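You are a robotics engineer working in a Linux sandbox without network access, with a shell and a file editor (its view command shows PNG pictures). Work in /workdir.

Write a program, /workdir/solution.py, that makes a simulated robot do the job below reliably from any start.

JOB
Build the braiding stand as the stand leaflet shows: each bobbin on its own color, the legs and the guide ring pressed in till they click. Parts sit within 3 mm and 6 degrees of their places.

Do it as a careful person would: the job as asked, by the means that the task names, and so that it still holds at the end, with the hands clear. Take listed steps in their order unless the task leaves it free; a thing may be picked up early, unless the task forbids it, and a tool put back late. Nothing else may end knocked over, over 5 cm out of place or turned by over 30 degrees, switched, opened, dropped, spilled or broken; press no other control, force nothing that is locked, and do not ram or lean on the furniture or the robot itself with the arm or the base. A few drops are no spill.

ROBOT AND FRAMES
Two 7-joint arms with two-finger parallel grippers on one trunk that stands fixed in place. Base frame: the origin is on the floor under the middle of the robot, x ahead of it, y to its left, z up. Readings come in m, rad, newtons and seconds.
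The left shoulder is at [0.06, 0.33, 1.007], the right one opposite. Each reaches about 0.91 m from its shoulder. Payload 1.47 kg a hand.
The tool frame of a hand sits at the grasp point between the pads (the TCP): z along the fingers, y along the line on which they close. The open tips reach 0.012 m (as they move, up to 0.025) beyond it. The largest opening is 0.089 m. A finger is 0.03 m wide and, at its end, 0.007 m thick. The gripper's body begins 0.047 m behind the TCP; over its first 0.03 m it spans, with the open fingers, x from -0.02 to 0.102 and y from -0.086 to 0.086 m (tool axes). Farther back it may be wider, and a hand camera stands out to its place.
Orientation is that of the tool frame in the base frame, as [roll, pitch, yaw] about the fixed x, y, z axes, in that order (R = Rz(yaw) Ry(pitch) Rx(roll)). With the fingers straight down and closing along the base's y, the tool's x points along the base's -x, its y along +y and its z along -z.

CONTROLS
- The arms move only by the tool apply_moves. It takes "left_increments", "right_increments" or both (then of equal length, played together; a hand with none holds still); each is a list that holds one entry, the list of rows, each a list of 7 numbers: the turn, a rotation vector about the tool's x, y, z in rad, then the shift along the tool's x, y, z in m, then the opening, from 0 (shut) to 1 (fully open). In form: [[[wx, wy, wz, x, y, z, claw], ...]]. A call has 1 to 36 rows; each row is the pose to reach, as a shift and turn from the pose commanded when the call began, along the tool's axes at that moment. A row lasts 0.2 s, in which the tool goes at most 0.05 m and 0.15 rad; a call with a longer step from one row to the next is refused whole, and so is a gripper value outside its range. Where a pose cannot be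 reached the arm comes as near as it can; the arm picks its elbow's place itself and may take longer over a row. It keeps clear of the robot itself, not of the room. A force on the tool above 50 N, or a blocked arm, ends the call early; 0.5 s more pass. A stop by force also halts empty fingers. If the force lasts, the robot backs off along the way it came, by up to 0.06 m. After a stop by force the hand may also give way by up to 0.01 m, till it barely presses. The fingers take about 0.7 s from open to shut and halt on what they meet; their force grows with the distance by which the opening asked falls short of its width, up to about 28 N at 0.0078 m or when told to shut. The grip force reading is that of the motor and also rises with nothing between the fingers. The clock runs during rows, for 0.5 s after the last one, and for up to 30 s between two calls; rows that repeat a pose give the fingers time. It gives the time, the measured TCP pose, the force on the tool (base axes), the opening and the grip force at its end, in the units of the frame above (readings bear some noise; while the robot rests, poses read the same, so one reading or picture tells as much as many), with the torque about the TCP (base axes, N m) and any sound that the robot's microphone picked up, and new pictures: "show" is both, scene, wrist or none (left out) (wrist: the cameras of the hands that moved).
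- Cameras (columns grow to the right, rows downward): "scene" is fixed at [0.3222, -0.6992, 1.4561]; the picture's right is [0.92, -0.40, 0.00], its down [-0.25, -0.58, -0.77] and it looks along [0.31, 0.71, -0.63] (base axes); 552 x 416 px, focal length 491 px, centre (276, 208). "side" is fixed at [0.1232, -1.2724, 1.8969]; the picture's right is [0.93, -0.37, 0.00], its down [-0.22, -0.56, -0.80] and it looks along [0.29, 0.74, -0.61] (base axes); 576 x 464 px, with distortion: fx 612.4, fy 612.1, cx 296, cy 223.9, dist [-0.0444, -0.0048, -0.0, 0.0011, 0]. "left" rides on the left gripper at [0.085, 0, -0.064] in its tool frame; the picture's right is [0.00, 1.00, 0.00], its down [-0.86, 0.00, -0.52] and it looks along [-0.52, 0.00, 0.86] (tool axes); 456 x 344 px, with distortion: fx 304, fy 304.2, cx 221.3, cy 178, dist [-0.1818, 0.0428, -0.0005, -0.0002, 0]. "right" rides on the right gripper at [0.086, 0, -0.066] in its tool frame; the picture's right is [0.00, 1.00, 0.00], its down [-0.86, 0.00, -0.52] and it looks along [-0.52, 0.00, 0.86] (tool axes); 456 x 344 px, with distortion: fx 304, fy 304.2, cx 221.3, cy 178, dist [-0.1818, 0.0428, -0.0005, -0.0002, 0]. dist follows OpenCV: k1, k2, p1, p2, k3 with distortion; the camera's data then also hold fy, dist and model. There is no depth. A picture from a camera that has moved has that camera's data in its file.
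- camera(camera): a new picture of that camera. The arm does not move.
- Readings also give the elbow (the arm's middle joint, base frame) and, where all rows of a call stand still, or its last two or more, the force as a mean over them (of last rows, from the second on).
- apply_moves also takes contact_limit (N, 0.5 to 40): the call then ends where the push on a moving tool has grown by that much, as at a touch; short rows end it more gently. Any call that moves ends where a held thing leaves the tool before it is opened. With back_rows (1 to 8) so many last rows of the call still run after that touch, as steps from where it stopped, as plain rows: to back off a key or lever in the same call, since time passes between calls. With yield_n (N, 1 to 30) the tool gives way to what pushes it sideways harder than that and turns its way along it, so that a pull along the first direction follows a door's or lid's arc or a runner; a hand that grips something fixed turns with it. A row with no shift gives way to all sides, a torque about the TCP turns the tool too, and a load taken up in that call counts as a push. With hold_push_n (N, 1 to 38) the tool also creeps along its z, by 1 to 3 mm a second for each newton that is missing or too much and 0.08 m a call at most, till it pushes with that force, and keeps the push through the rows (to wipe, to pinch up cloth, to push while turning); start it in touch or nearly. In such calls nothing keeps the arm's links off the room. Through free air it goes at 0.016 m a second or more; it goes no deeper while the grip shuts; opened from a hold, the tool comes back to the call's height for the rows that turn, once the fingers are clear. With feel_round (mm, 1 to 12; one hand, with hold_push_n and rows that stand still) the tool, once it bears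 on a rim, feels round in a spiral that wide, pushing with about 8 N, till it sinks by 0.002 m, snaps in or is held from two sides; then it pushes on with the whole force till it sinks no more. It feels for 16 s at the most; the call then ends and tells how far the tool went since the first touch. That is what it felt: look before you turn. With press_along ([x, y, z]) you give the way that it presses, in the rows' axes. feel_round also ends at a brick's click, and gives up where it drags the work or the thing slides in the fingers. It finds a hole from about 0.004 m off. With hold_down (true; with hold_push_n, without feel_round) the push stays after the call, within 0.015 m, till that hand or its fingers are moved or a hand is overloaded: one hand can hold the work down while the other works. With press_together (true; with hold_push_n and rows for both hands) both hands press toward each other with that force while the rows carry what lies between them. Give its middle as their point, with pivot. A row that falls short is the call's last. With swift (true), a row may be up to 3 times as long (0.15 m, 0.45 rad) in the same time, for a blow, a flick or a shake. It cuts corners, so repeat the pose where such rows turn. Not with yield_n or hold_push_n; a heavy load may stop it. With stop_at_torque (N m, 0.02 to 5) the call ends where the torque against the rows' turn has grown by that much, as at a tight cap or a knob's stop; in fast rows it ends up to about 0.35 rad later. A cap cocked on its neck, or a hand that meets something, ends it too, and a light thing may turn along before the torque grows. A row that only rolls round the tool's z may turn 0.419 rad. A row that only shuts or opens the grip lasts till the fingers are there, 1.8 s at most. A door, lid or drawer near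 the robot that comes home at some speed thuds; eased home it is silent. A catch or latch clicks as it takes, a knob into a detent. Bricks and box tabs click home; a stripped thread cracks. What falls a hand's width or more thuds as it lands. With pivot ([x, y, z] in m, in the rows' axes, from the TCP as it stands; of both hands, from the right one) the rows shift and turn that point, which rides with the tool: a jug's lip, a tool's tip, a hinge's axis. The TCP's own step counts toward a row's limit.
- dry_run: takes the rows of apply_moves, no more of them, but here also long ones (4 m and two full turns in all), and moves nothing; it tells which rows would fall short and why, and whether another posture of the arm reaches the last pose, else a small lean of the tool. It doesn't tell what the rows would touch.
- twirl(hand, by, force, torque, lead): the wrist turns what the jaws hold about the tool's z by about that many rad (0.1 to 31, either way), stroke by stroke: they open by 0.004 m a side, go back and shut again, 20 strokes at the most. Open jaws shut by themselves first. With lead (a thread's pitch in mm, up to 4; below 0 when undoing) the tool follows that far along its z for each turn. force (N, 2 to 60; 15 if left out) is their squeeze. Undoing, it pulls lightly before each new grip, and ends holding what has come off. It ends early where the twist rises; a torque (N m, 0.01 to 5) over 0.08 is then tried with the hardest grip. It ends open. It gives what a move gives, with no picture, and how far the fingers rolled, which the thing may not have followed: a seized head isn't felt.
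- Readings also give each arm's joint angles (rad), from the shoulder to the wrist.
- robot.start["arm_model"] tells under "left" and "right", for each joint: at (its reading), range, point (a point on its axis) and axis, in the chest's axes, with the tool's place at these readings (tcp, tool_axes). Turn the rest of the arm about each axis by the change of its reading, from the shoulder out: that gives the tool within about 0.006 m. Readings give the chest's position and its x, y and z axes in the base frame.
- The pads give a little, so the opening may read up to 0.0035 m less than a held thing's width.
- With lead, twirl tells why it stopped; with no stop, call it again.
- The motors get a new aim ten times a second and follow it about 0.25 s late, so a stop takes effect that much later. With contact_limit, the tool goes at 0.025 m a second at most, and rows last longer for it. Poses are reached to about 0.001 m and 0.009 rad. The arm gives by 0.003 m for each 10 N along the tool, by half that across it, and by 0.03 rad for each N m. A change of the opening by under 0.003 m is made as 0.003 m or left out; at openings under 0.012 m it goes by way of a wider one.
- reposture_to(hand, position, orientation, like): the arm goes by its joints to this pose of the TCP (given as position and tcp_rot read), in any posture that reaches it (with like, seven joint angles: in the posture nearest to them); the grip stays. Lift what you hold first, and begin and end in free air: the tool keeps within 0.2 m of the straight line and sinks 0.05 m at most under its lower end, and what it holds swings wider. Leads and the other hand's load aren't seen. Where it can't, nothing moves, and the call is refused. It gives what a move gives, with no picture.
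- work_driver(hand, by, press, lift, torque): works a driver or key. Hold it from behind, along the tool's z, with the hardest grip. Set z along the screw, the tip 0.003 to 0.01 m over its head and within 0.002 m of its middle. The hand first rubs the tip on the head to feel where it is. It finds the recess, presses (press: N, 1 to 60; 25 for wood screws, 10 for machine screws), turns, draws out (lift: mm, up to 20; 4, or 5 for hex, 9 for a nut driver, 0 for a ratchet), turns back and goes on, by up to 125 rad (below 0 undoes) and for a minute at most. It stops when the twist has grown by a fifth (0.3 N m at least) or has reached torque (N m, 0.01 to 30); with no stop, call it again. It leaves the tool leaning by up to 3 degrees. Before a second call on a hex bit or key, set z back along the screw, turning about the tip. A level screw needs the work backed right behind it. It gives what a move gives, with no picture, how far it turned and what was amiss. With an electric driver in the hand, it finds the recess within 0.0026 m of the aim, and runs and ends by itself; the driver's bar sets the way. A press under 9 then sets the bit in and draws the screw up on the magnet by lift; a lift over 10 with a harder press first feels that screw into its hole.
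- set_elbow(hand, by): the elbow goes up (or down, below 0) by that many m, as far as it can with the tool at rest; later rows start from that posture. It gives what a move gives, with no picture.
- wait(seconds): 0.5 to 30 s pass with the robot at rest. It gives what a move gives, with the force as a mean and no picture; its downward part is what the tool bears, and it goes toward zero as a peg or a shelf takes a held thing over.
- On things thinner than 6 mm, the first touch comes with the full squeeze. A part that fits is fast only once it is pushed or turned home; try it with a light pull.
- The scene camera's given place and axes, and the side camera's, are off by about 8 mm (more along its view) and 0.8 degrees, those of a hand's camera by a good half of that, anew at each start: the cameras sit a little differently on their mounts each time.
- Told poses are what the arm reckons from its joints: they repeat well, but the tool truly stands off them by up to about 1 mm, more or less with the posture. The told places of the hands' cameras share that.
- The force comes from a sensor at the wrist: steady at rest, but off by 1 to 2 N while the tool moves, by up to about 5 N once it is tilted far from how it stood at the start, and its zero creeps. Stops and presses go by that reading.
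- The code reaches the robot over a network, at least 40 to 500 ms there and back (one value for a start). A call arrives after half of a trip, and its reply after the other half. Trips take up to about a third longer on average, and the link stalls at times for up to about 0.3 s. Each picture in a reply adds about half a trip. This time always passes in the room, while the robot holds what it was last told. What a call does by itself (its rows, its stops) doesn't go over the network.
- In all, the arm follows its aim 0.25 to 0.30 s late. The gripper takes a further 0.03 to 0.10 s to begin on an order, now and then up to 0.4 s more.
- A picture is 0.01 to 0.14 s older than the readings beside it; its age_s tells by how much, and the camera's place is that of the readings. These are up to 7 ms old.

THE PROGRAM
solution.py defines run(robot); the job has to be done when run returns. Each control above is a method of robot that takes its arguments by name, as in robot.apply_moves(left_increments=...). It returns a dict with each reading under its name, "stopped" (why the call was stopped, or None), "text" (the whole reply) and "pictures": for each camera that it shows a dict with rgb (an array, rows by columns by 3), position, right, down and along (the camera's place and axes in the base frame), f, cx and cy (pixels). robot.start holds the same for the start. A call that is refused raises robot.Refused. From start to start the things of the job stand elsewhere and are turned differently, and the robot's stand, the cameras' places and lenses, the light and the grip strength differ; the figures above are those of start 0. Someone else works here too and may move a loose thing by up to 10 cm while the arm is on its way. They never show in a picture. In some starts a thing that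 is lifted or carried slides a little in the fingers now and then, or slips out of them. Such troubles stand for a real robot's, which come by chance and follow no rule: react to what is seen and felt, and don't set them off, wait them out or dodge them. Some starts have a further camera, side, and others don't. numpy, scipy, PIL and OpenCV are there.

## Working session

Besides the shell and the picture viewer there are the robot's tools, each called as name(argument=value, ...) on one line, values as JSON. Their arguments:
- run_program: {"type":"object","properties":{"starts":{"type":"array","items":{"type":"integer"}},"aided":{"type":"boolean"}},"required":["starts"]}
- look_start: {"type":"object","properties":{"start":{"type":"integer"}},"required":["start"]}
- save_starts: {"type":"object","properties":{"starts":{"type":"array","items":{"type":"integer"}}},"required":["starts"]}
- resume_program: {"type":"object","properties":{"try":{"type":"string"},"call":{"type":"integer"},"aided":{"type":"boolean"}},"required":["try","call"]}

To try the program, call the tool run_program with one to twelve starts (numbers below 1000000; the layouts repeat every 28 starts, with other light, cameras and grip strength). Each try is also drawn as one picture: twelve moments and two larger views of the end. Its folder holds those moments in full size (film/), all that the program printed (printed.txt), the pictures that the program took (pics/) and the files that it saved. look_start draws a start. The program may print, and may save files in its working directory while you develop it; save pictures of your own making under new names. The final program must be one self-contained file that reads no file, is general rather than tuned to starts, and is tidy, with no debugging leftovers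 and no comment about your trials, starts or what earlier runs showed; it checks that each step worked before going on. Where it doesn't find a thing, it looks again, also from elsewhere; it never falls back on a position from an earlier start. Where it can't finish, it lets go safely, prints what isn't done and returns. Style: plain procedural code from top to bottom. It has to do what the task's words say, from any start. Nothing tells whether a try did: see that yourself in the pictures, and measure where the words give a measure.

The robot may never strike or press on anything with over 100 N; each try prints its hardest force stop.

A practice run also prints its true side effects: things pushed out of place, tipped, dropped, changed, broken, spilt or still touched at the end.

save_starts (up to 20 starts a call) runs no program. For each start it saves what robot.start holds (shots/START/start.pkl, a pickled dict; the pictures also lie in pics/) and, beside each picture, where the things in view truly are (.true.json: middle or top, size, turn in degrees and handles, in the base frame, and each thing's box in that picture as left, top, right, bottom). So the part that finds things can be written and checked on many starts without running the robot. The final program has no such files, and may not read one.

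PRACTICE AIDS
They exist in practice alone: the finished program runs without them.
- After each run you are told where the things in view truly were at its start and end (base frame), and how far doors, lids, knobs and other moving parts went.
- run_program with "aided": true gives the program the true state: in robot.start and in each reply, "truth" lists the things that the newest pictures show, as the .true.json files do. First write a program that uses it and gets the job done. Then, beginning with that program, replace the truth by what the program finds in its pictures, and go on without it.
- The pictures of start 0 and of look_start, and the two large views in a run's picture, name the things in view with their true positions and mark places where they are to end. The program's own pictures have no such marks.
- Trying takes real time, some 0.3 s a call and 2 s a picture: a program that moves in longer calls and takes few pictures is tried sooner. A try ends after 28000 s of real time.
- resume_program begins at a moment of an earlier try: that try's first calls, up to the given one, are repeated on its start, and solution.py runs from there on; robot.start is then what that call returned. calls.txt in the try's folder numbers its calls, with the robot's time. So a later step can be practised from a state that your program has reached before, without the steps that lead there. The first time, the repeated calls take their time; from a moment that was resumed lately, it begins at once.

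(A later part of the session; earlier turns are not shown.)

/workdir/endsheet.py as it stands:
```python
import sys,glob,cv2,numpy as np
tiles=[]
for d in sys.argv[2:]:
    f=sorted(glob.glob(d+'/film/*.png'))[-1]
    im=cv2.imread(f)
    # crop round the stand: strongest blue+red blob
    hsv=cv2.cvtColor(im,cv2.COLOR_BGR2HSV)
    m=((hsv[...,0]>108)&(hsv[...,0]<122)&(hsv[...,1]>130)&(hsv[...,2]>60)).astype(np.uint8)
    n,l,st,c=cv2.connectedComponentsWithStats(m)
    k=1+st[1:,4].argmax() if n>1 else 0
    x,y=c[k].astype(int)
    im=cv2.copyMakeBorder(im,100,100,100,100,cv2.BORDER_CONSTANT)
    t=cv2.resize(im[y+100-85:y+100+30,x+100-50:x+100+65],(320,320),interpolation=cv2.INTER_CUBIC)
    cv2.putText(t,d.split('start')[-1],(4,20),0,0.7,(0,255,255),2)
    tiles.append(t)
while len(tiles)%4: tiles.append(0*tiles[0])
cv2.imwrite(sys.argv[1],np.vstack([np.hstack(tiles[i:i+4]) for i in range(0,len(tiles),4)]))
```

View /workdir/chk.png

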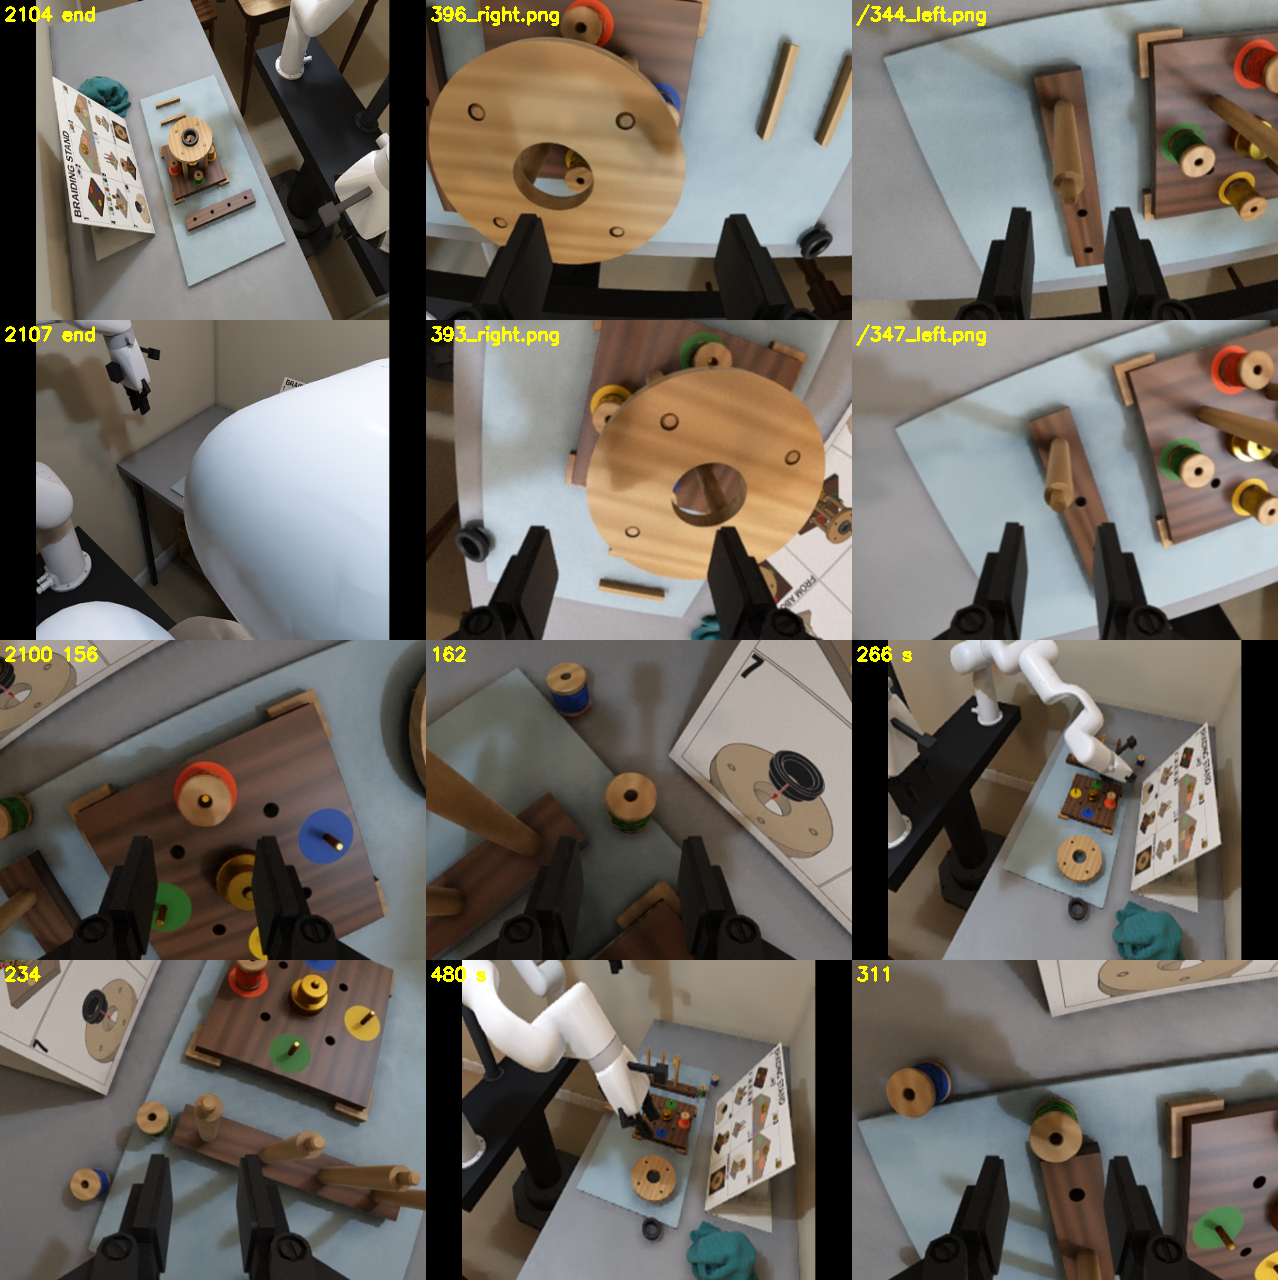

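run_program(starts=[2108,2109,2110,2111,2112,2113,2114,2115,2116,2117,2118,2119], aided=false)

```text
start 2108: the program ran to its end; ended at 796 s after 416 calls; force stops 0; side effects: none; picture: runs/033_start2108/film.png
truly, at the start (base frame, m): large counterweight middle [0.469, -0.131, 0.751], turned 21.0 degrees; small counterweight middle [0.6, -0.343, 0.755], turned 175.0 degrees; wound bobbin middle [0.766, 0.133, 0.766], turned 153.0 degrees; wound bobbin middle [0.76, 0.213, 0.766], turned 122.0 degrees; wound bobbin middle [0.51, 0.274, 0.755], turned 179.0 degrees; wound bobbin middle [0.668, 0.153, 0.766], turned 18.0 degrees; round stand top middle [0.71, -0.31, 0.77], turned -90.0 degrees; stand leg middle [0.56, 0.085, 0.823], turned -90.0 degrees; stand leg middle [0.62, 0.085, 0.823], turned -90.0 degrees; stand leg middle [0.68, 0.085, 0.823], turned -90.0 degrees; stand leg middle [0.74, 0.085, 0.823], turned -90.0 degrees; guide ring middle [0.48, -0.356, 0.757], turned 170.0 degrees; stand parts board middle [0.65, -0.085, 0.753], turned -90.0 degrees; stand base middle [0.69, -0.085, 0.776], turned -90.0 degrees
truly, at the end (base frame, m): large counterweight middle [0.688, -0.086, 0.778], turned 141.0 degrees; small counterweight middle [0.69, -0.086, 0.792], turned 161.0 degrees; wound bobbin middle [0.689, -0.152, 0.789], turned 172.0 degrees; wound bobbin middle [0.755, -0.086, 0.789], turned 161.0 degrees; wound bobbin middle [0.624, -0.086, 0.789], turned 8.0 degrees; wound bobbin middle [0.69, -0.02, 0.789], turned 159.0 degrees; round stand top middle [0.688, -0.086, 0.893], turned -90.0 degrees; stand leg middle [0.725, -0.122, 0.828], turned -104.0 degrees; stand leg middle [0.725, -0.05, 0.828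], turned -99.0 degrees; stand leg middle [0.653, -0.122, 0.828], turned -126.0 degrees; stand leg middle [0.653, -0.05, 0.828], turned -100.0 degrees; guide ring middle [0.688, -0.086, 0.899], turned -42.0 degrees

start 2109: the program ran to its end; ended at 820 s after 460 calls; force stops 0; side effects: none; picture: runs/033_start2109/film.png
truly, at the start (base frame, m): large counterweight middle [0.471, -0.035, 0.752], turned -94.0 degrees; small counterweight middle [0.601, -0.374, 0.747], turned -34.0 degrees; wound bobbin middle [0.672, 0.285, 0.766], turned 133.0 degrees; wound bobbin middle [0.579, 0.179, 0.766], turned 51.0 degrees; wound bobbin middle [0.61, 0.308, 0.761], turned -161.0 degrees; wound bobbin middle [0.692, 0.094, 0.766], turned 46.0 degrees; round stand top middle [0.71, -0.26, 0.77], turned -90.0 degrees; stand leg middle [0.56, 0.135, 0.823], turned -90.0 degrees; stand leg middle [0.62, 0.135, 0.823], turned -90.0 degrees; stand leg middle [0.68, 0.135, 0.823], turned -90.0 degrees; stand leg middle [0.74, 0.135, 0.823], turned -90.0 degrees; guide ring middle [0.523, -0.236, 0.758], turned -70.0 degrees; stand parts board middle [0.65, -0.035, 0.753], turned -90.0 degrees
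truly, at the end (base frame, m): large counterweight middle [0.69, -0.035, 0.778], turned 41.0 degrees; small counterweight middle [0.691, -0.035, 0.792], turned 81.0 degrees; wound bobbin middle [0.69, -0.102, 0.789], turned 148.0 degrees; wound bobbin middle [0.757, -0.034, 0.789], turned 175.0 degrees; wound bobbin middle [0.623, -0.034, 0.789], turned 90.0 degrees; wound bobbin middle [0.69, 0.031, 0.789], turned 20.0 degrees; round stand top middle [0.691, -0.035, 0.893], turned 0.0 degrees; stand leg middle [0.726, -0.071, 0.828], turned -104.0 degrees; stand leg middle [0.726, 0.001, 0.828], turned -130.0 degrees; stand leg middle [0.654, -0.071, 0.828], turned -105.0 degrees; stand leg middle [0.654, 0.001, 0.828], turned -107.0 degrees; guide ring middle [0.691, -0.035, 0.899], turned -121.0 degrees
red bobbin: it is no longer where it was seen

start 2110: the program ran to its end; ended at 878 s after 517 calls; force stops 0; side effects: none; picture: runs/033_start2110/film.png
truly, at the start (base frame, m): large counterweight middle [0.493, -0.033, 0.755], turned 30.0 degrees; small counterweight middle [0.479, -0.259, 0.752], turned 81.0 degrees; wound bobbin middle [0.469, 0.163, 0.761], turned -167.0 degrees; wound bobbin middle [0.645, 0.279, 0.766], turned 19.0 degrees; wound bobbin middle [0.582, 0.19, 0.766], turned -21.0 degrees; wound bobbin middle [0.856, 0.208, 0.755], turned 95.0 degrees; round stand top middle [0.71, -0.26, 0.77], turned -90.0 degrees; stand leg middle [0.56, 0.135, 0.823], turned -90.0 degrees; stand leg middle [0.62, 0.135, 0.823], turned -90.0 degrees; stand leg middle [0.68, 0.135, 0.823], turned -90.0 degrees; stand leg middle [0.74, 0.135, 0.823], turned -90.0 degrees; guide ring middle [0.555, -0.257, 0.758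], turned -90.0 degrees; stand parts board middle [0.65, -0.035, 0.753], turned -90.0 degrees; stand base middle [0.69, -0.035, 0.776], turned -90.0 degrees
truly, at the end (base frame, m): large counterweight middle [0.689, -0.036, 0.778], turned -2.0 degrees; small counterweight middle [0.688, -0.037, 0.792], turned -34.0 degrees; wound bobbin middle [0.687, -0.102, 0.789], turned -7.0 degrees; wound bobbin middle [0.754, -0.036, 0.789], turned -62.0 degrees; wound bobbin middle [0.623, -0.036, 0.789], turned 146.0 degrees; wound bobbin middle [0.689, 0.03, 0.789], turned 8.0 degrees; round stand top middle [0.689, -0.036, 0.893], turned 0.0 degrees; stand leg middle [0.724, -0.073, 0.828], turned -129.0 degrees; stand leg middle [0.724, -0.001, 0.828], turned -130.0 degrees; stand leg middle [0.652, -0.072, 0.828], turned -114.0 degrees; stand leg middle [0.652, 0.0, 0.828], turned -107.0 degrees; guide ring middle [0.689, -0.036, 0.899], turned -132.0 degrees
red bobbin: stopped in row 1 (left hand): the held thing left the tool; the commanded pose is now the measured one

start 2111: the program ran to its end; ended at 665 s after 392 calls; force stops 0; side effects: none; picture: runs/033_start2111/film.png
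truly, at the start (base frame, m): large counterweight middle [0.495, 0.083, 0.755], turned -179.0 degrees; small counterweight middle [0.622, -0.202, 0.755], turned 36.0 degrees; wound bobbin middle [0.652, 0.316, 0.766], turned 69.0 degrees; wound bobbin middle [0.812, 0.271, 0.766], turned 29.0 degrees; wound bobbin middle [0.491, 0.217, 0.766], turned -37.0 degrees; wound bobbin middle [0.449, 0.248, 0.755], turned -88.0 degrees; round stand top middle [0.71, -0.16, 0.77], turned -90.0 degrees; stand leg middle [0.56, 0.235, 0.823], turned -90.0 degrees; stand leg middle [0.62, 0.235, 0.823], turned -90.0 degrees; stand leg middle [0.68, 0.235, 0.823], turned -90.0 degrees; stand leg middle [0.74, 0.235, 0.823], turned -90.0 degrees; guide ring middle [0.541, -0.274, 0.755], turned 73.0 degrees; stand parts board middle [0.65, 0.065, 0.753], turned -90.0 degrees
truly, at the end (base frame, m): large counterweight middle [0.691, 0.064, 0.778], turned 170.0 degrees; small counterweight middle [0.69, 0.065, 0.792], turned 41.0 degrees; wound bobbin middle [0.691, -0.001, 0.789], turned 66.0 degrees; wound bobbin middle [0.756, 0.065, 0.789], turned 103.0 degrees; wound bobbin middle [0.625, 0.065, 0.789], turned -37.0 degrees; wound bobbin middle [0.691, 0.131, 0.789], turned 98.0 degrees; round stand top middle [0.69, 0.064, 0.893], turned -90.0 degrees; stand leg middle [0.726, 0.029, 0.828], turned -63.0 degrees; stand leg middle [0.726, 0.101, 0.828], turned -100.0 degrees; stand leg middle [0.654, 0.029, 0.828], turned -105.0 degrees; stand leg middle [0.654, 0.101, 0.828], turned -100.0 degrees; guide ring middle [0.69, 0.064, 0.899], turned -171.0 degrees

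start 2112: the program ran to its end; ended at 1265 s after 640 calls; force stops 0; side effects: none; picture: runs/033_start2112/film.png
truly, at the start (base frame, m): large counterweight middle [0.475, -0.258, 0.752], turned -101.0 degrees; small counterweight middle [0.63, -0.393, 0.755], turned 112.0 degrees; wound bobbin middle [0.758, 0.187, 0.766], turned -96.0 degrees; wound bobbin middle [0.56, 0.036, 0.766], turned 74.0 degrees; wound bobbin middle [0.639, 0.042, 0.766], turned -83.0 degrees; wound bobbin middle [0.68, 0.193, 0.766], turned 7.0 degrees; round stand top middle [0.71, -0.31, 0.77], turned -90.0 degrees; stand leg middle [0.56, 0.085, 0.823], turned -90.0 degrees; stand leg middle [0.62, 0.085, 0.823], turned -90.0 degrees; stand leg middle [0.68, 0.085, 0.823], turned -90.0 degrees; stand leg middle [0.74, 0.085, 0.823], turned -90.0 degrees; guide ring middle [0.493, -0.438, 0.75], turned 93.0 degrees
truly, at the end (base frame, m): large counterweight middle [0.69, -0.086, 0.778], turned 149.0 degrees; small counterweight middle [0.69, -0.085, 0.792], turned -150.0 degrees; wound bobbin middle [0.69, -0.152, 0.789], turned -96.0 degrees; wound bobbin middle [0.757, -0.085, 0.789], turned -86.0 degrees; wound bobbin middle [0.624, -0.085, 0.789], turned 111.0 degrees; wound bobbin middle [0.69, -0.019, 0.789], turned -20.0 degrees; round stand top middle [0.69, -0.086, 0.893], turned 0.0 degrees; stand leg middle [0.726, -0.121, 0.828], turned -101.0 degrees; stand leg middle [0.726, -0.049, 0.828], turned -99.0 degrees; stand leg middle [0.654, -0.121, 0.828], turned -125.0 degrees; stand leg middle [0.654, -0.049, 0.828], turned -107.0 degrees; guide ring middle [0.69, -0.086, 0.899], turned 53.0 degrees
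red bobbin: stopped in row 3 (right hand): the held thing left the tool; the commanded pose is now the measured one
red bobbin: stopped (left hand): the held thing left the tool; the commanded pose is now the measured one
blue bobbin: it is no longer where it was seen

start 2113: the program ran to its end; ended at 782 s after 424 calls; force stops 0; side effects: none; picture: runs/033_start2113/film.png
truly, at the start (base frame, m): large counterweight middle [0.455, 0.041, 0.755], turned 88.0 degrees; small counterweight middle [0.461, -0.309, 0.747], turned 20.0 degrees; wound bobbin middle [0.509, 0.19, 0.766], turned 75.0 degrees; wound bobbin middle [0.626, 0.314, 0.766], turned -35.0 degrees; wound bobbin middle [0.675, 0.373, 0.766], turned -134.0 degrees; wound bobbin middle [0.451, 0.162, 0.766], turned 26.0 degrees; round stand top middle [0.66, -0.16, 0.77], turned -90.0 degrees; stand leg middle [0.51, 0.235, 0.823], turned -90.0 degrees; stand leg middle [0.57, 0.235, 0.823], turned -90.0 degrees; stand leg middle [0.63, 0.235, 0.823], turned -90.0 degrees; stand leg middle [0.69, 0.235, 0.823], turned -90.0 degrees; guide ring middle [0.44, -0.167, 0.758], turned -133.0 degrees; stand parts board middle [0.6, 0.065, 0.753], turned -90.0 degrees; stand base middle [0.64, 0.065, 0.776], turned -90.0 degrees
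truly, at the end (base frame, m): small counterweight middle [0.641, 0.065, 0.792], turned 54.0 degrees; wound bobbin middle [0.64, -0.002, 0.789], turned 24.0 degrees; wound bobbin middle [0.707, 0.065, 0.789], turned -31.0 degrees; wound bobbin middle [0.575, 0.065, 0.789], turned -140.0 degrees; wound bobbin middle [0.641, 0.13, 0.789], turned -14.0 degrees; round stand top middle [0.64, 0.066, 0.893], turned 0.0 degrees; stand leg middle [0.676, 0.029, 0.828], turned -77.0 degrees; stand leg middle [0.676, 0.101, 0.828], turned -100.0 degrees; stand leg middle [0.604, 0.029, 0.828], turned -109.0 degrees; stand leg middle [0.604, 0.101, 0.828], turned -96.0 degrees; guide ring middle [0.64, 0.066, 0.899], turned -119.0 degrees

start 2114: the program ran to its end; ended at 611 s after 361 calls; force stops 0; side effects: none; picture: runs/033_start2114/film.png
truly, at the start (base frame, m): large counterweight middle [0.424, 0.048, 0.752], turned 83.0 degrees; small counterweight middle [0.723, -0.378, 0.755], turned -83.0 degrees; wound bobbin middle [0.538, 0.138, 0.766], turned 167.0 degrees; wound bobbin middle [0.611, 0.042, 0.766], turned -168.0 degrees; wound bobbin middle [0.598, 0.258, 0.761], turned 66.0 degrees; wound bobbin middle [0.799, 0.219, 0.755], turned -93.0 degrees; round stand top middle [0.66, -0.31, 0.77], turned -90.0 degrees; stand leg middle [0.51, 0.085, 0.823], turned -90.0 degrees; stand leg middle [0.57, 0.085, 0.823], turned -90.0 degrees; stand leg middle [0.63, 0.085, 0.823], turned -90.0 degrees; stand leg middle [0.69, 0.085, 0.823], turned -90.0 degrees; guide ring middle [0.546, -0.353, 0.758], turned 10.0 degrees; stand parts board middle [0.6, -0.085, 0.753], turned -90.0 degrees; stand base middle [0.64, -0.085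, 0.776], turned -90.0 degrees
truly, at the end (base frame, m): large counterweight middle [0.64, -0.084, 0.778], turned 60.0 degrees; small counterweight middle [0.64, -0.084, 0.792], turned -12.0 degrees; wound bobbin middle [0.639, -0.15, 0.789], turned -152.0 degrees; wound bobbin middle [0.705, -0.083, 0.789], turned 61.0 degrees; wound bobbin middle [0.573, -0.085, 0.789], turned -47.0 degrees; wound bobbin middle [0.638, -0.018, 0.789], turned 19.0 degrees; round stand top middle [0.639, -0.085, 0.893], turned -90.0 degrees; stand leg middle [0.675, -0.12, 0.828], turned -95.0 degrees; stand leg middle [0.675, -0.048, 0.828], turned -100.0 degrees; stand leg middle [0.603, -0.12, 0.828], turned -105.0 degrees; stand leg middle [0.603, -0.048, 0.828], turned -110.0 degrees; guide ring middle [0.639, -0.085, 0.899], turned 35.0 degrees

start 2115: the program ran to its end; ended at 655 s after 389 calls; force stops 0; side effects: none; picture: runs/033_start2115/film.png
truly, at the start (base frame, m): large counterweight middle [0.489, -0.057, 0.755], turned 179.0 degrees; small counterweight middle [0.478, -0.14, 0.752], turned 18.0 degrees; wound bobbin middle [0.8, 0.207, 0.766], turned -171.0 degrees; wound bobbin middle [0.566, 0.339, 0.766], turned 93.0 degrees; wound bobbin middle [0.708, 0.381, 0.766], turned 95.0 degrees; wound bobbin middle [0.467, 0.31, 0.761], turned 168.0 degrees; round stand top middle [0.71, -0.16, 0.77], turned -90.0 degrees; stand leg middle [0.56, 0.235, 0.823], turned -90.0 degrees; stand leg middle [0.62, 0.235, 0.823], turned -90.0 degrees; stand leg middle [0.68, 0.235, 0.823], turned -90.0 degrees; stand leg middle [0.74, 0.235, 0.823], turned -90.0 degrees; guide ring middle [0.559, -0.14, 0.758], turned 19.0 degrees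; stand parts board middle [0.65, 0.065, 0.753], turned -90.0 degrees; stand base middle [0.69, 0.065, 0.776], turned -90.0 degrees
truly, at the end (base frame, m): large counterweight middle [0.69, 0.065, 0.778], turned 179.0 degrees; small counterweight middle [0.69, 0.065, 0.792], turned -109.0 degrees; wound bobbin middle [0.689, 0.0, 0.789], turned 142.0 degrees; wound bobbin middle [0.756, 0.065, 0.789], turned 133.0 degrees; wound bobbin middle [0.624, 0.065, 0.789], turned 104.0 degrees; wound bobbin middle [0.69, 0.13, 0.789], turned 54.0 degrees; round stand top middle [0.689, 0.065, 0.893], turned -90.0 degrees; stand leg middle [0.726, 0.029, 0.828], turned -147.0 degrees; stand leg middle [0.726, 0.101, 0.828], turned -95.0 degrees; stand leg middle [0.654, 0.029, 0.828], turned -105.0 degrees; stand leg middle [0.654, 0.101, 0.828], turned -100.0 degrees; guide ring middle [0.689, 0.065, 0.899], turned 24.0 degrees

start 2116: the program ran to its end; ended at 979 s after 525 calls; force stops 0; side effects: none; picture: runs/033_start2116/film.png
truly, at the start (base frame, m): large counterweight middle [0.455, 0.118, 0.755], turned -31.0 degrees; small counterweight middle [0.565, -0.276, 0.755], turned -135.0 degrees; wound bobbin middle [0.743, 0.193, 0.766], turned -58.0 degrees; wound bobbin middle [0.799, 0.124, 0.755], turned 87.0 degrees; wound bobbin middle [0.582, 0.176, 0.766], turned -169.0 degrees; wound bobbin middle [0.588, 0.235, 0.766], turned -53.0 degrees; round stand top middle [0.66, -0.26, 0.77], turned -90.0 degrees; stand leg middle [0.51, 0.135, 0.823], turned -90.0 degrees; stand leg middle [0.57, 0.135, 0.823], turned -90.0 degrees; stand leg middle [0.63, 0.135, 0.823], turned -90.0 degrees; stand leg middle [0.69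, 0.135, 0.823], turned -90.0 degrees; guide ring middle [0.514, -0.388, 0.75], turned -178.0 degrees; stand parts board middle [0.6, -0.035, 0.753], turned -90.0 degrees; stand base middle [0.64, -0.035, 0.776], turned -90.0 degrees
truly, at the end (base frame, m): large counterweight middle [0.64, -0.035, 0.778], turned -53.0 degrees; small counterweight middle [0.64, -0.035, 0.792], turned -120.0 degrees; wound bobbin middle [0.64, -0.102, 0.789], turned -33.0 degrees; wound bobbin middle [0.706, -0.035, 0.789], turned -167.0 degrees; wound bobbin middle [0.574, -0.036, 0.789], turned -5.0 degrees; wound bobbin middle [0.64, 0.031, 0.789], turned -145.0 degrees; round stand top middle [0.641, -0.035, 0.893], turned -90.0 degrees; stand leg middle [0.676, -0.071, 0.828], turned -101.0 degrees; stand leg middle [0.676, 0.001, 0.828], turned -107.0 degrees; stand leg middle [0.604, -0.071, 0.828], turned -106.0 degrees; stand leg middle [0.604, 0.001, 0.828], turned -105.0 degrees; guide ring middle [0.641, -0.035, 0.899], turned 169.0 degrees
ring: stopped (right hand): the held thing left the tool; the commanded pose is now the measured one

start 2117: the program ran to its end; ended at 662 s after 415 calls; force stops 0; side effects: none; picture: runs/033_start2117/film.png
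truly, at the start (base frame, m): large counterweight middle [0.522, -0.014, 0.755], turned -12.0 degrees; small counterweight middle [0.562, -0.191, 0.755], turned 28.0 degrees; wound bobbin middle [0.523, 0.062, 0.766], turned 41.0 degrees; wound bobbin middle [0.502, 0.259, 0.766], turned -34.0 degrees; wound bobbin middle [0.753, 0.356, 0.761], turned -148.0 degrees; wound bobbin middle [0.718, 0.24, 0.766], turned -80.0 degrees; round stand top middle [0.71, -0.21, 0.77], turned -90.0 degrees; stand leg middle [0.56, 0.185, 0.823], turned -90.0 degrees; stand leg middle [0.62, 0.185, 0.823], turned -90.0 degrees; stand leg middle [0.68, 0.185, 0.823], turned -90.0 degrees; stand leg middle [0.74, 0.185, 0.823], turned -90.0 degrees; guide ring middle [0.478, -0.284, 0.757], turned 30.0 degrees
truly, at the end (base frame, m): large counterweight middle [0.688, 0.015, 0.778], turned -37.0 degrees; small counterweight middle [0.69, 0.015, 0.792], turned 103.0 degrees; wound bobbin middle [0.69, -0.051, 0.789], turned 60.0 degrees; wound bobbin middle [0.755, 0.015, 0.789], turned 21.0 degrees; wound bobbin middle [0.623, 0.015, 0.789], turned 139.0 degrees; wound bobbin middle [0.688, 0.081, 0.789], turned 66.0 degrees; round stand top middle [0.688, 0.015, 0.893], turned 0.0 degrees; stand leg middle [0.725, -0.021, 0.828], turned -151.0 degrees; stand leg middle [0.725, 0.051, 0.828], turned -101.0 degrees; stand leg middle [0.653, -0.021, 0.828], turned -106.0 degrees; stand leg middle [0.653, 0.051, 0.828], turned -100.0 degrees; guide ring middle [0.688, 0.015, 0.899], turned 179.0 degrees

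start 2118: the program ran to its end; ended at 663 s after 412 calls; force stops 0; side effects: none; picture: runs/033_start2118/film.png
truly, at the start (base frame, m): large counterweight middle [0.504, -0.001, 0.755], turned -40.0 degrees; small counterweight middle [0.502, -0.29, 0.755], turned 176.0 degrees; wound bobbin middle [0.498, 0.094, 0.766], turned 42.0 degrees; wound bobbin middle [0.679, 0.358, 0.761], turned 147.0 degrees; wound bobbin middle [0.711, 0.248, 0.766], turned -124.0 degrees; wound bobbin middle [0.5, 0.315, 0.766], turned 120.0 degrees; round stand top middle [0.71, -0.21, 0.77], turned -90.0 degrees; stand leg middle [0.56, 0.185, 0.823], turned -90.0 degrees; stand leg middle [0.62, 0.185, 0.823], turned -90.0 degrees; stand leg middle [0.68, 0.185, 0.823], turned -90.0 degrees; stand leg middle [0.74, 0.185, 0.823], turned -90.0 degrees; guide ring middle [0.545, -0.371, 0.75], turned 126.0 degrees; stand parts board middle [0.65, 0.015, 0.753], turned -90.0 degrees; stand base middle [0.69, 0.015, 0.776], turned -90.0 degrees
truly, at the end (base frame, m): large counterweight middle [0.689, 0.015, 0.778], turned -78.0 degrees; small counterweight middle [0.689, 0.014, 0.792], turned -64.0 degrees; wound bobbin middle [0.689, -0.053, 0.789], turned 62.0 degrees; wound bobbin middle [0.755, 0.014, 0.789], turned 54.0 degrees; wound bobbin middle [0.623, 0.015, 0.789], turned -169.0 degrees; wound bobbin middle [0.69, 0.079, 0.789], turned 80.0 degrees; round stand top middle [0.69, 0.014, 0.893], turned 0.0 degrees; stand leg middle [0.725, -0.022, 0.828], turned -150.0 degrees; stand leg middle [0.725, 0.05, 0.828], turned -96.0 degrees; stand leg middle [0.653, -0.022, 0.828], turned -106.0 degrees; stand leg middle [0.653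, 0.05, 0.828], turned -102.0 degrees; guide ring middle [0.69, 0.014, 0.899], turned 103.0 degrees

start 2119: the program ran to its end; ended at 617 s after 406 calls; force stops 0; side effects: none; picture: runs/033_start2119/film.png
truly, at the start (base frame, m): large counterweight middle [0.584, -0.104, 0.755], turned 95.0 degrees; small counterweight middle [0.569, -0.303, 0.747], turned 66.0 degrees; wound bobbin middle [0.692, 0.327, 0.766], turned 68.0 degrees; wound bobbin middle [0.73, 0.388, 0.766], turned -97.0 degrees; wound bobbin middle [0.768, 0.283, 0.766], turned 54.0 degrees; wound bobbin middle [0.809, 0.213, 0.766], turned 62.0 degrees; round stand top middle [0.71, -0.16, 0.77], turned -90.0 degrees; stand leg middle [0.56, 0.235, 0.823], turned -90.0 degrees; stand leg middle [0.62, 0.235, 0.823], turned -90.0 degrees; stand leg middle [0.68, 0.235, 0.823], turned -90.0 degrees; stand leg middle [0.74, 0.235, 0.823], turned -90.0 degrees; guide ring middle [0.594, -0.187, 0.758], turned -13.0 degrees; stand parts board middle [0.65, 0.065, 0.753], turned -90.0 degrees; stand base middle [0.69, 0.065, 0.776], turned -90.0 degrees
truly, at the end (base frame, m): large counterweight middle [0.69, 0.065, 0.778], turned 94.0 degrees; small counterweight middle [0.69, 0.064, 0.792], turned 156.0 degrees; wound bobbin middle [0.69, -0.001, 0.789], turned 58.0 degrees; wound bobbin middle [0.756, 0.064, 0.789], turned -82.0 degrees; wound bobbin middle [0.625, 0.064, 0.789], turned 98.0 degrees; wound bobbin middle [0.69, 0.13, 0.789], turned 32.0 degrees; round stand top middle [0.69, 0.066, 0.893], turned -90.0 degrees; stand leg middle [0.726, 0.029, 0.828], turned -61.0 degrees; stand leg middle [0.726, 0.101, 0.828], turned -100.0 degrees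; stand leg middle [0.654, 0.029, 0.828], turned -105.0 degrees; stand leg middle [0.654, 0.101, 0.828], turned -100.0 degrees; guide ring middle [0.69, 0.066, 0.899], turned 57.0 degrees
```

```bash
cd /workdir && md5sum solution.py final_032.py && for d in runs/032_* runs/033_*; do cmp -s $d/solution.py solution.py || echo differs $d; done; cat runs/03[23]_*/printed.txt | cut -c1-70 | sort | uniq -c; python - <<'E'
import glob,cv2,numpy as np
def t(f,l):
    im=cv2.resize(cv2.imread(f),(320,241)); cv2.putText(im,l,(4,18),0,0.55,(0,255,255),2); return im
T=[]
for d in sorted(glob.glob('runs/033_start*')):
    p=sorted(glob.glob(d+'/pics/*.png'))
    T.append((d,p))
# last-leg pictures show the whole base from above
tiles=[t(p[-7],d[-4:]+' '+p[-7].split('/')[-1][:3]) for d,p in T]
cv2.imwrite('chk2.png',np.vstack([np.hstack(tiles[i:i+4]) for i in range(0,12,4)]))
E
python endsheet.py ends_033.png runs/033_start*
```

```text
b64d46b6b734bfed585d5847c3472853  solution.py
b64d46b6b734bfed585d5847c3472853  final_032.py
      1 blue bobbin: it is no longer where it was seen
      1 green bobbin: no grasp was found
      1 green bobbin: stopped in row 4 (left hand): the held thing left the to
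      1 green bobbin: the fingers touched something on their way to it
      1 large weight: it is no longer where it was seen
      2 red bobbin: it is no longer where it was seen
      1 red bobbin: stopped (left hand): the held thing left the tool; the com
      1 red bobbin: stopped in row 1 (left hand): the held thing left the tool
      1 red bobbin: stopped in row 3 (right hand): the held thing left the too
      1 ring: stopped (right hand): the held thing left the tool; the commande
      1 small weight: stopped in row 2 (right hand): the held thing left the t
```

View /workdir/ends_033.png

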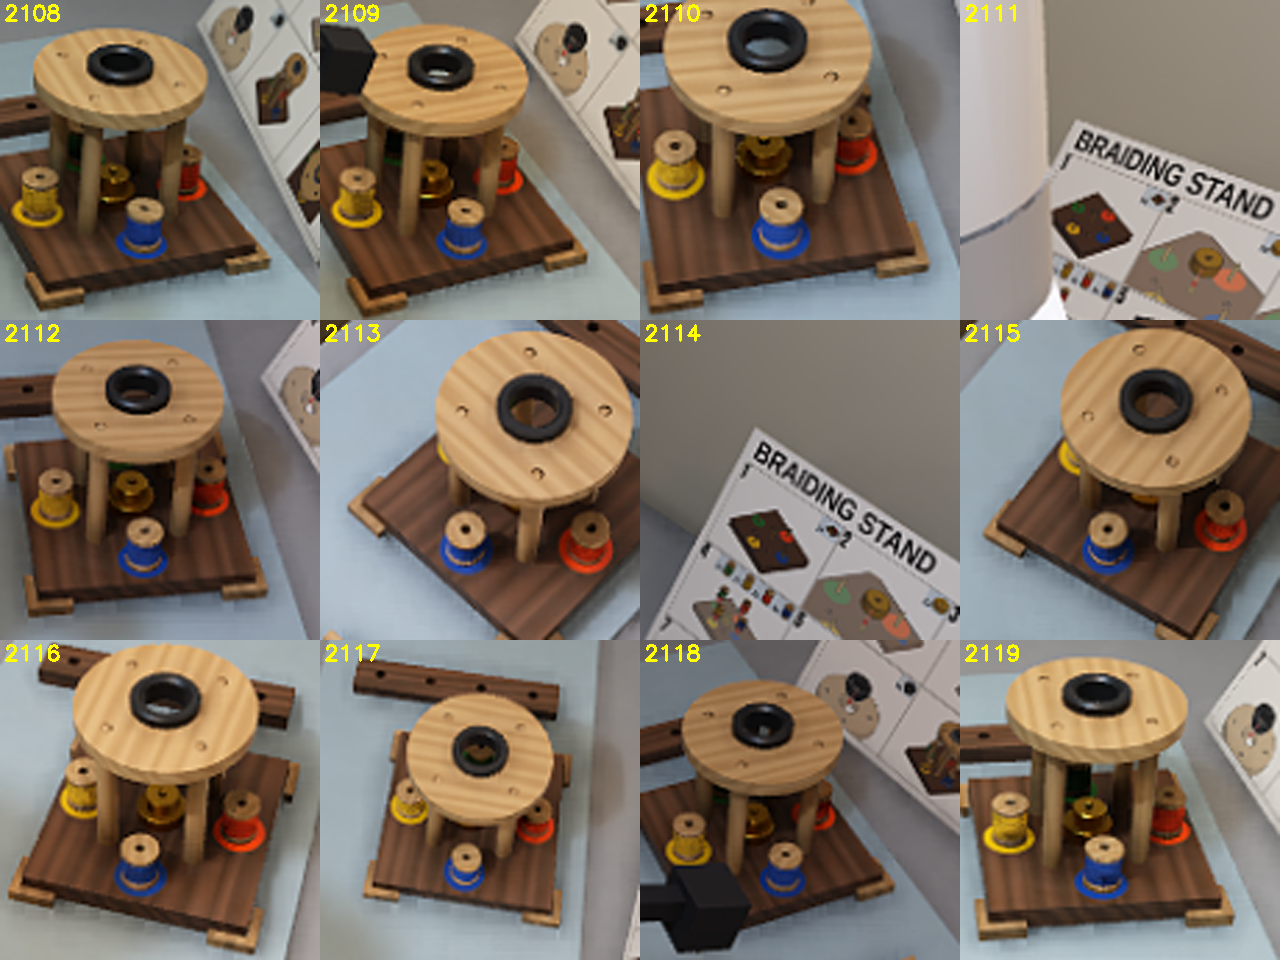

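View /workdir/chk2.png

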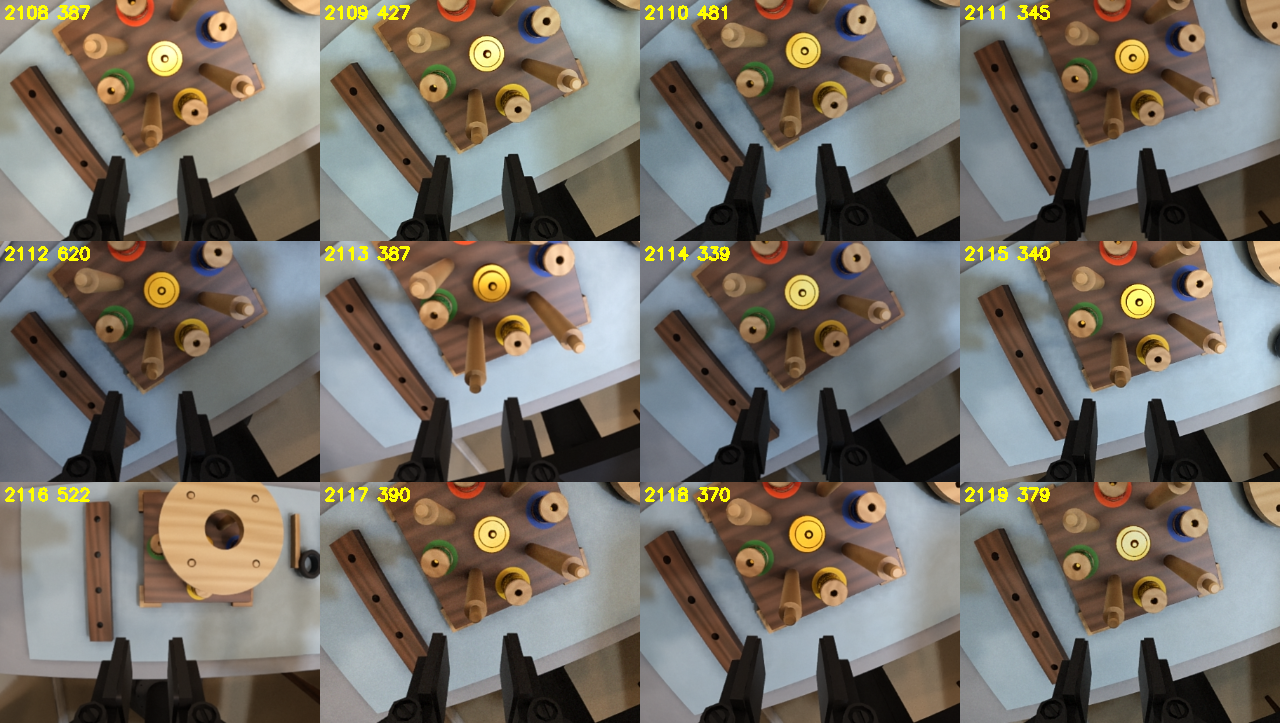

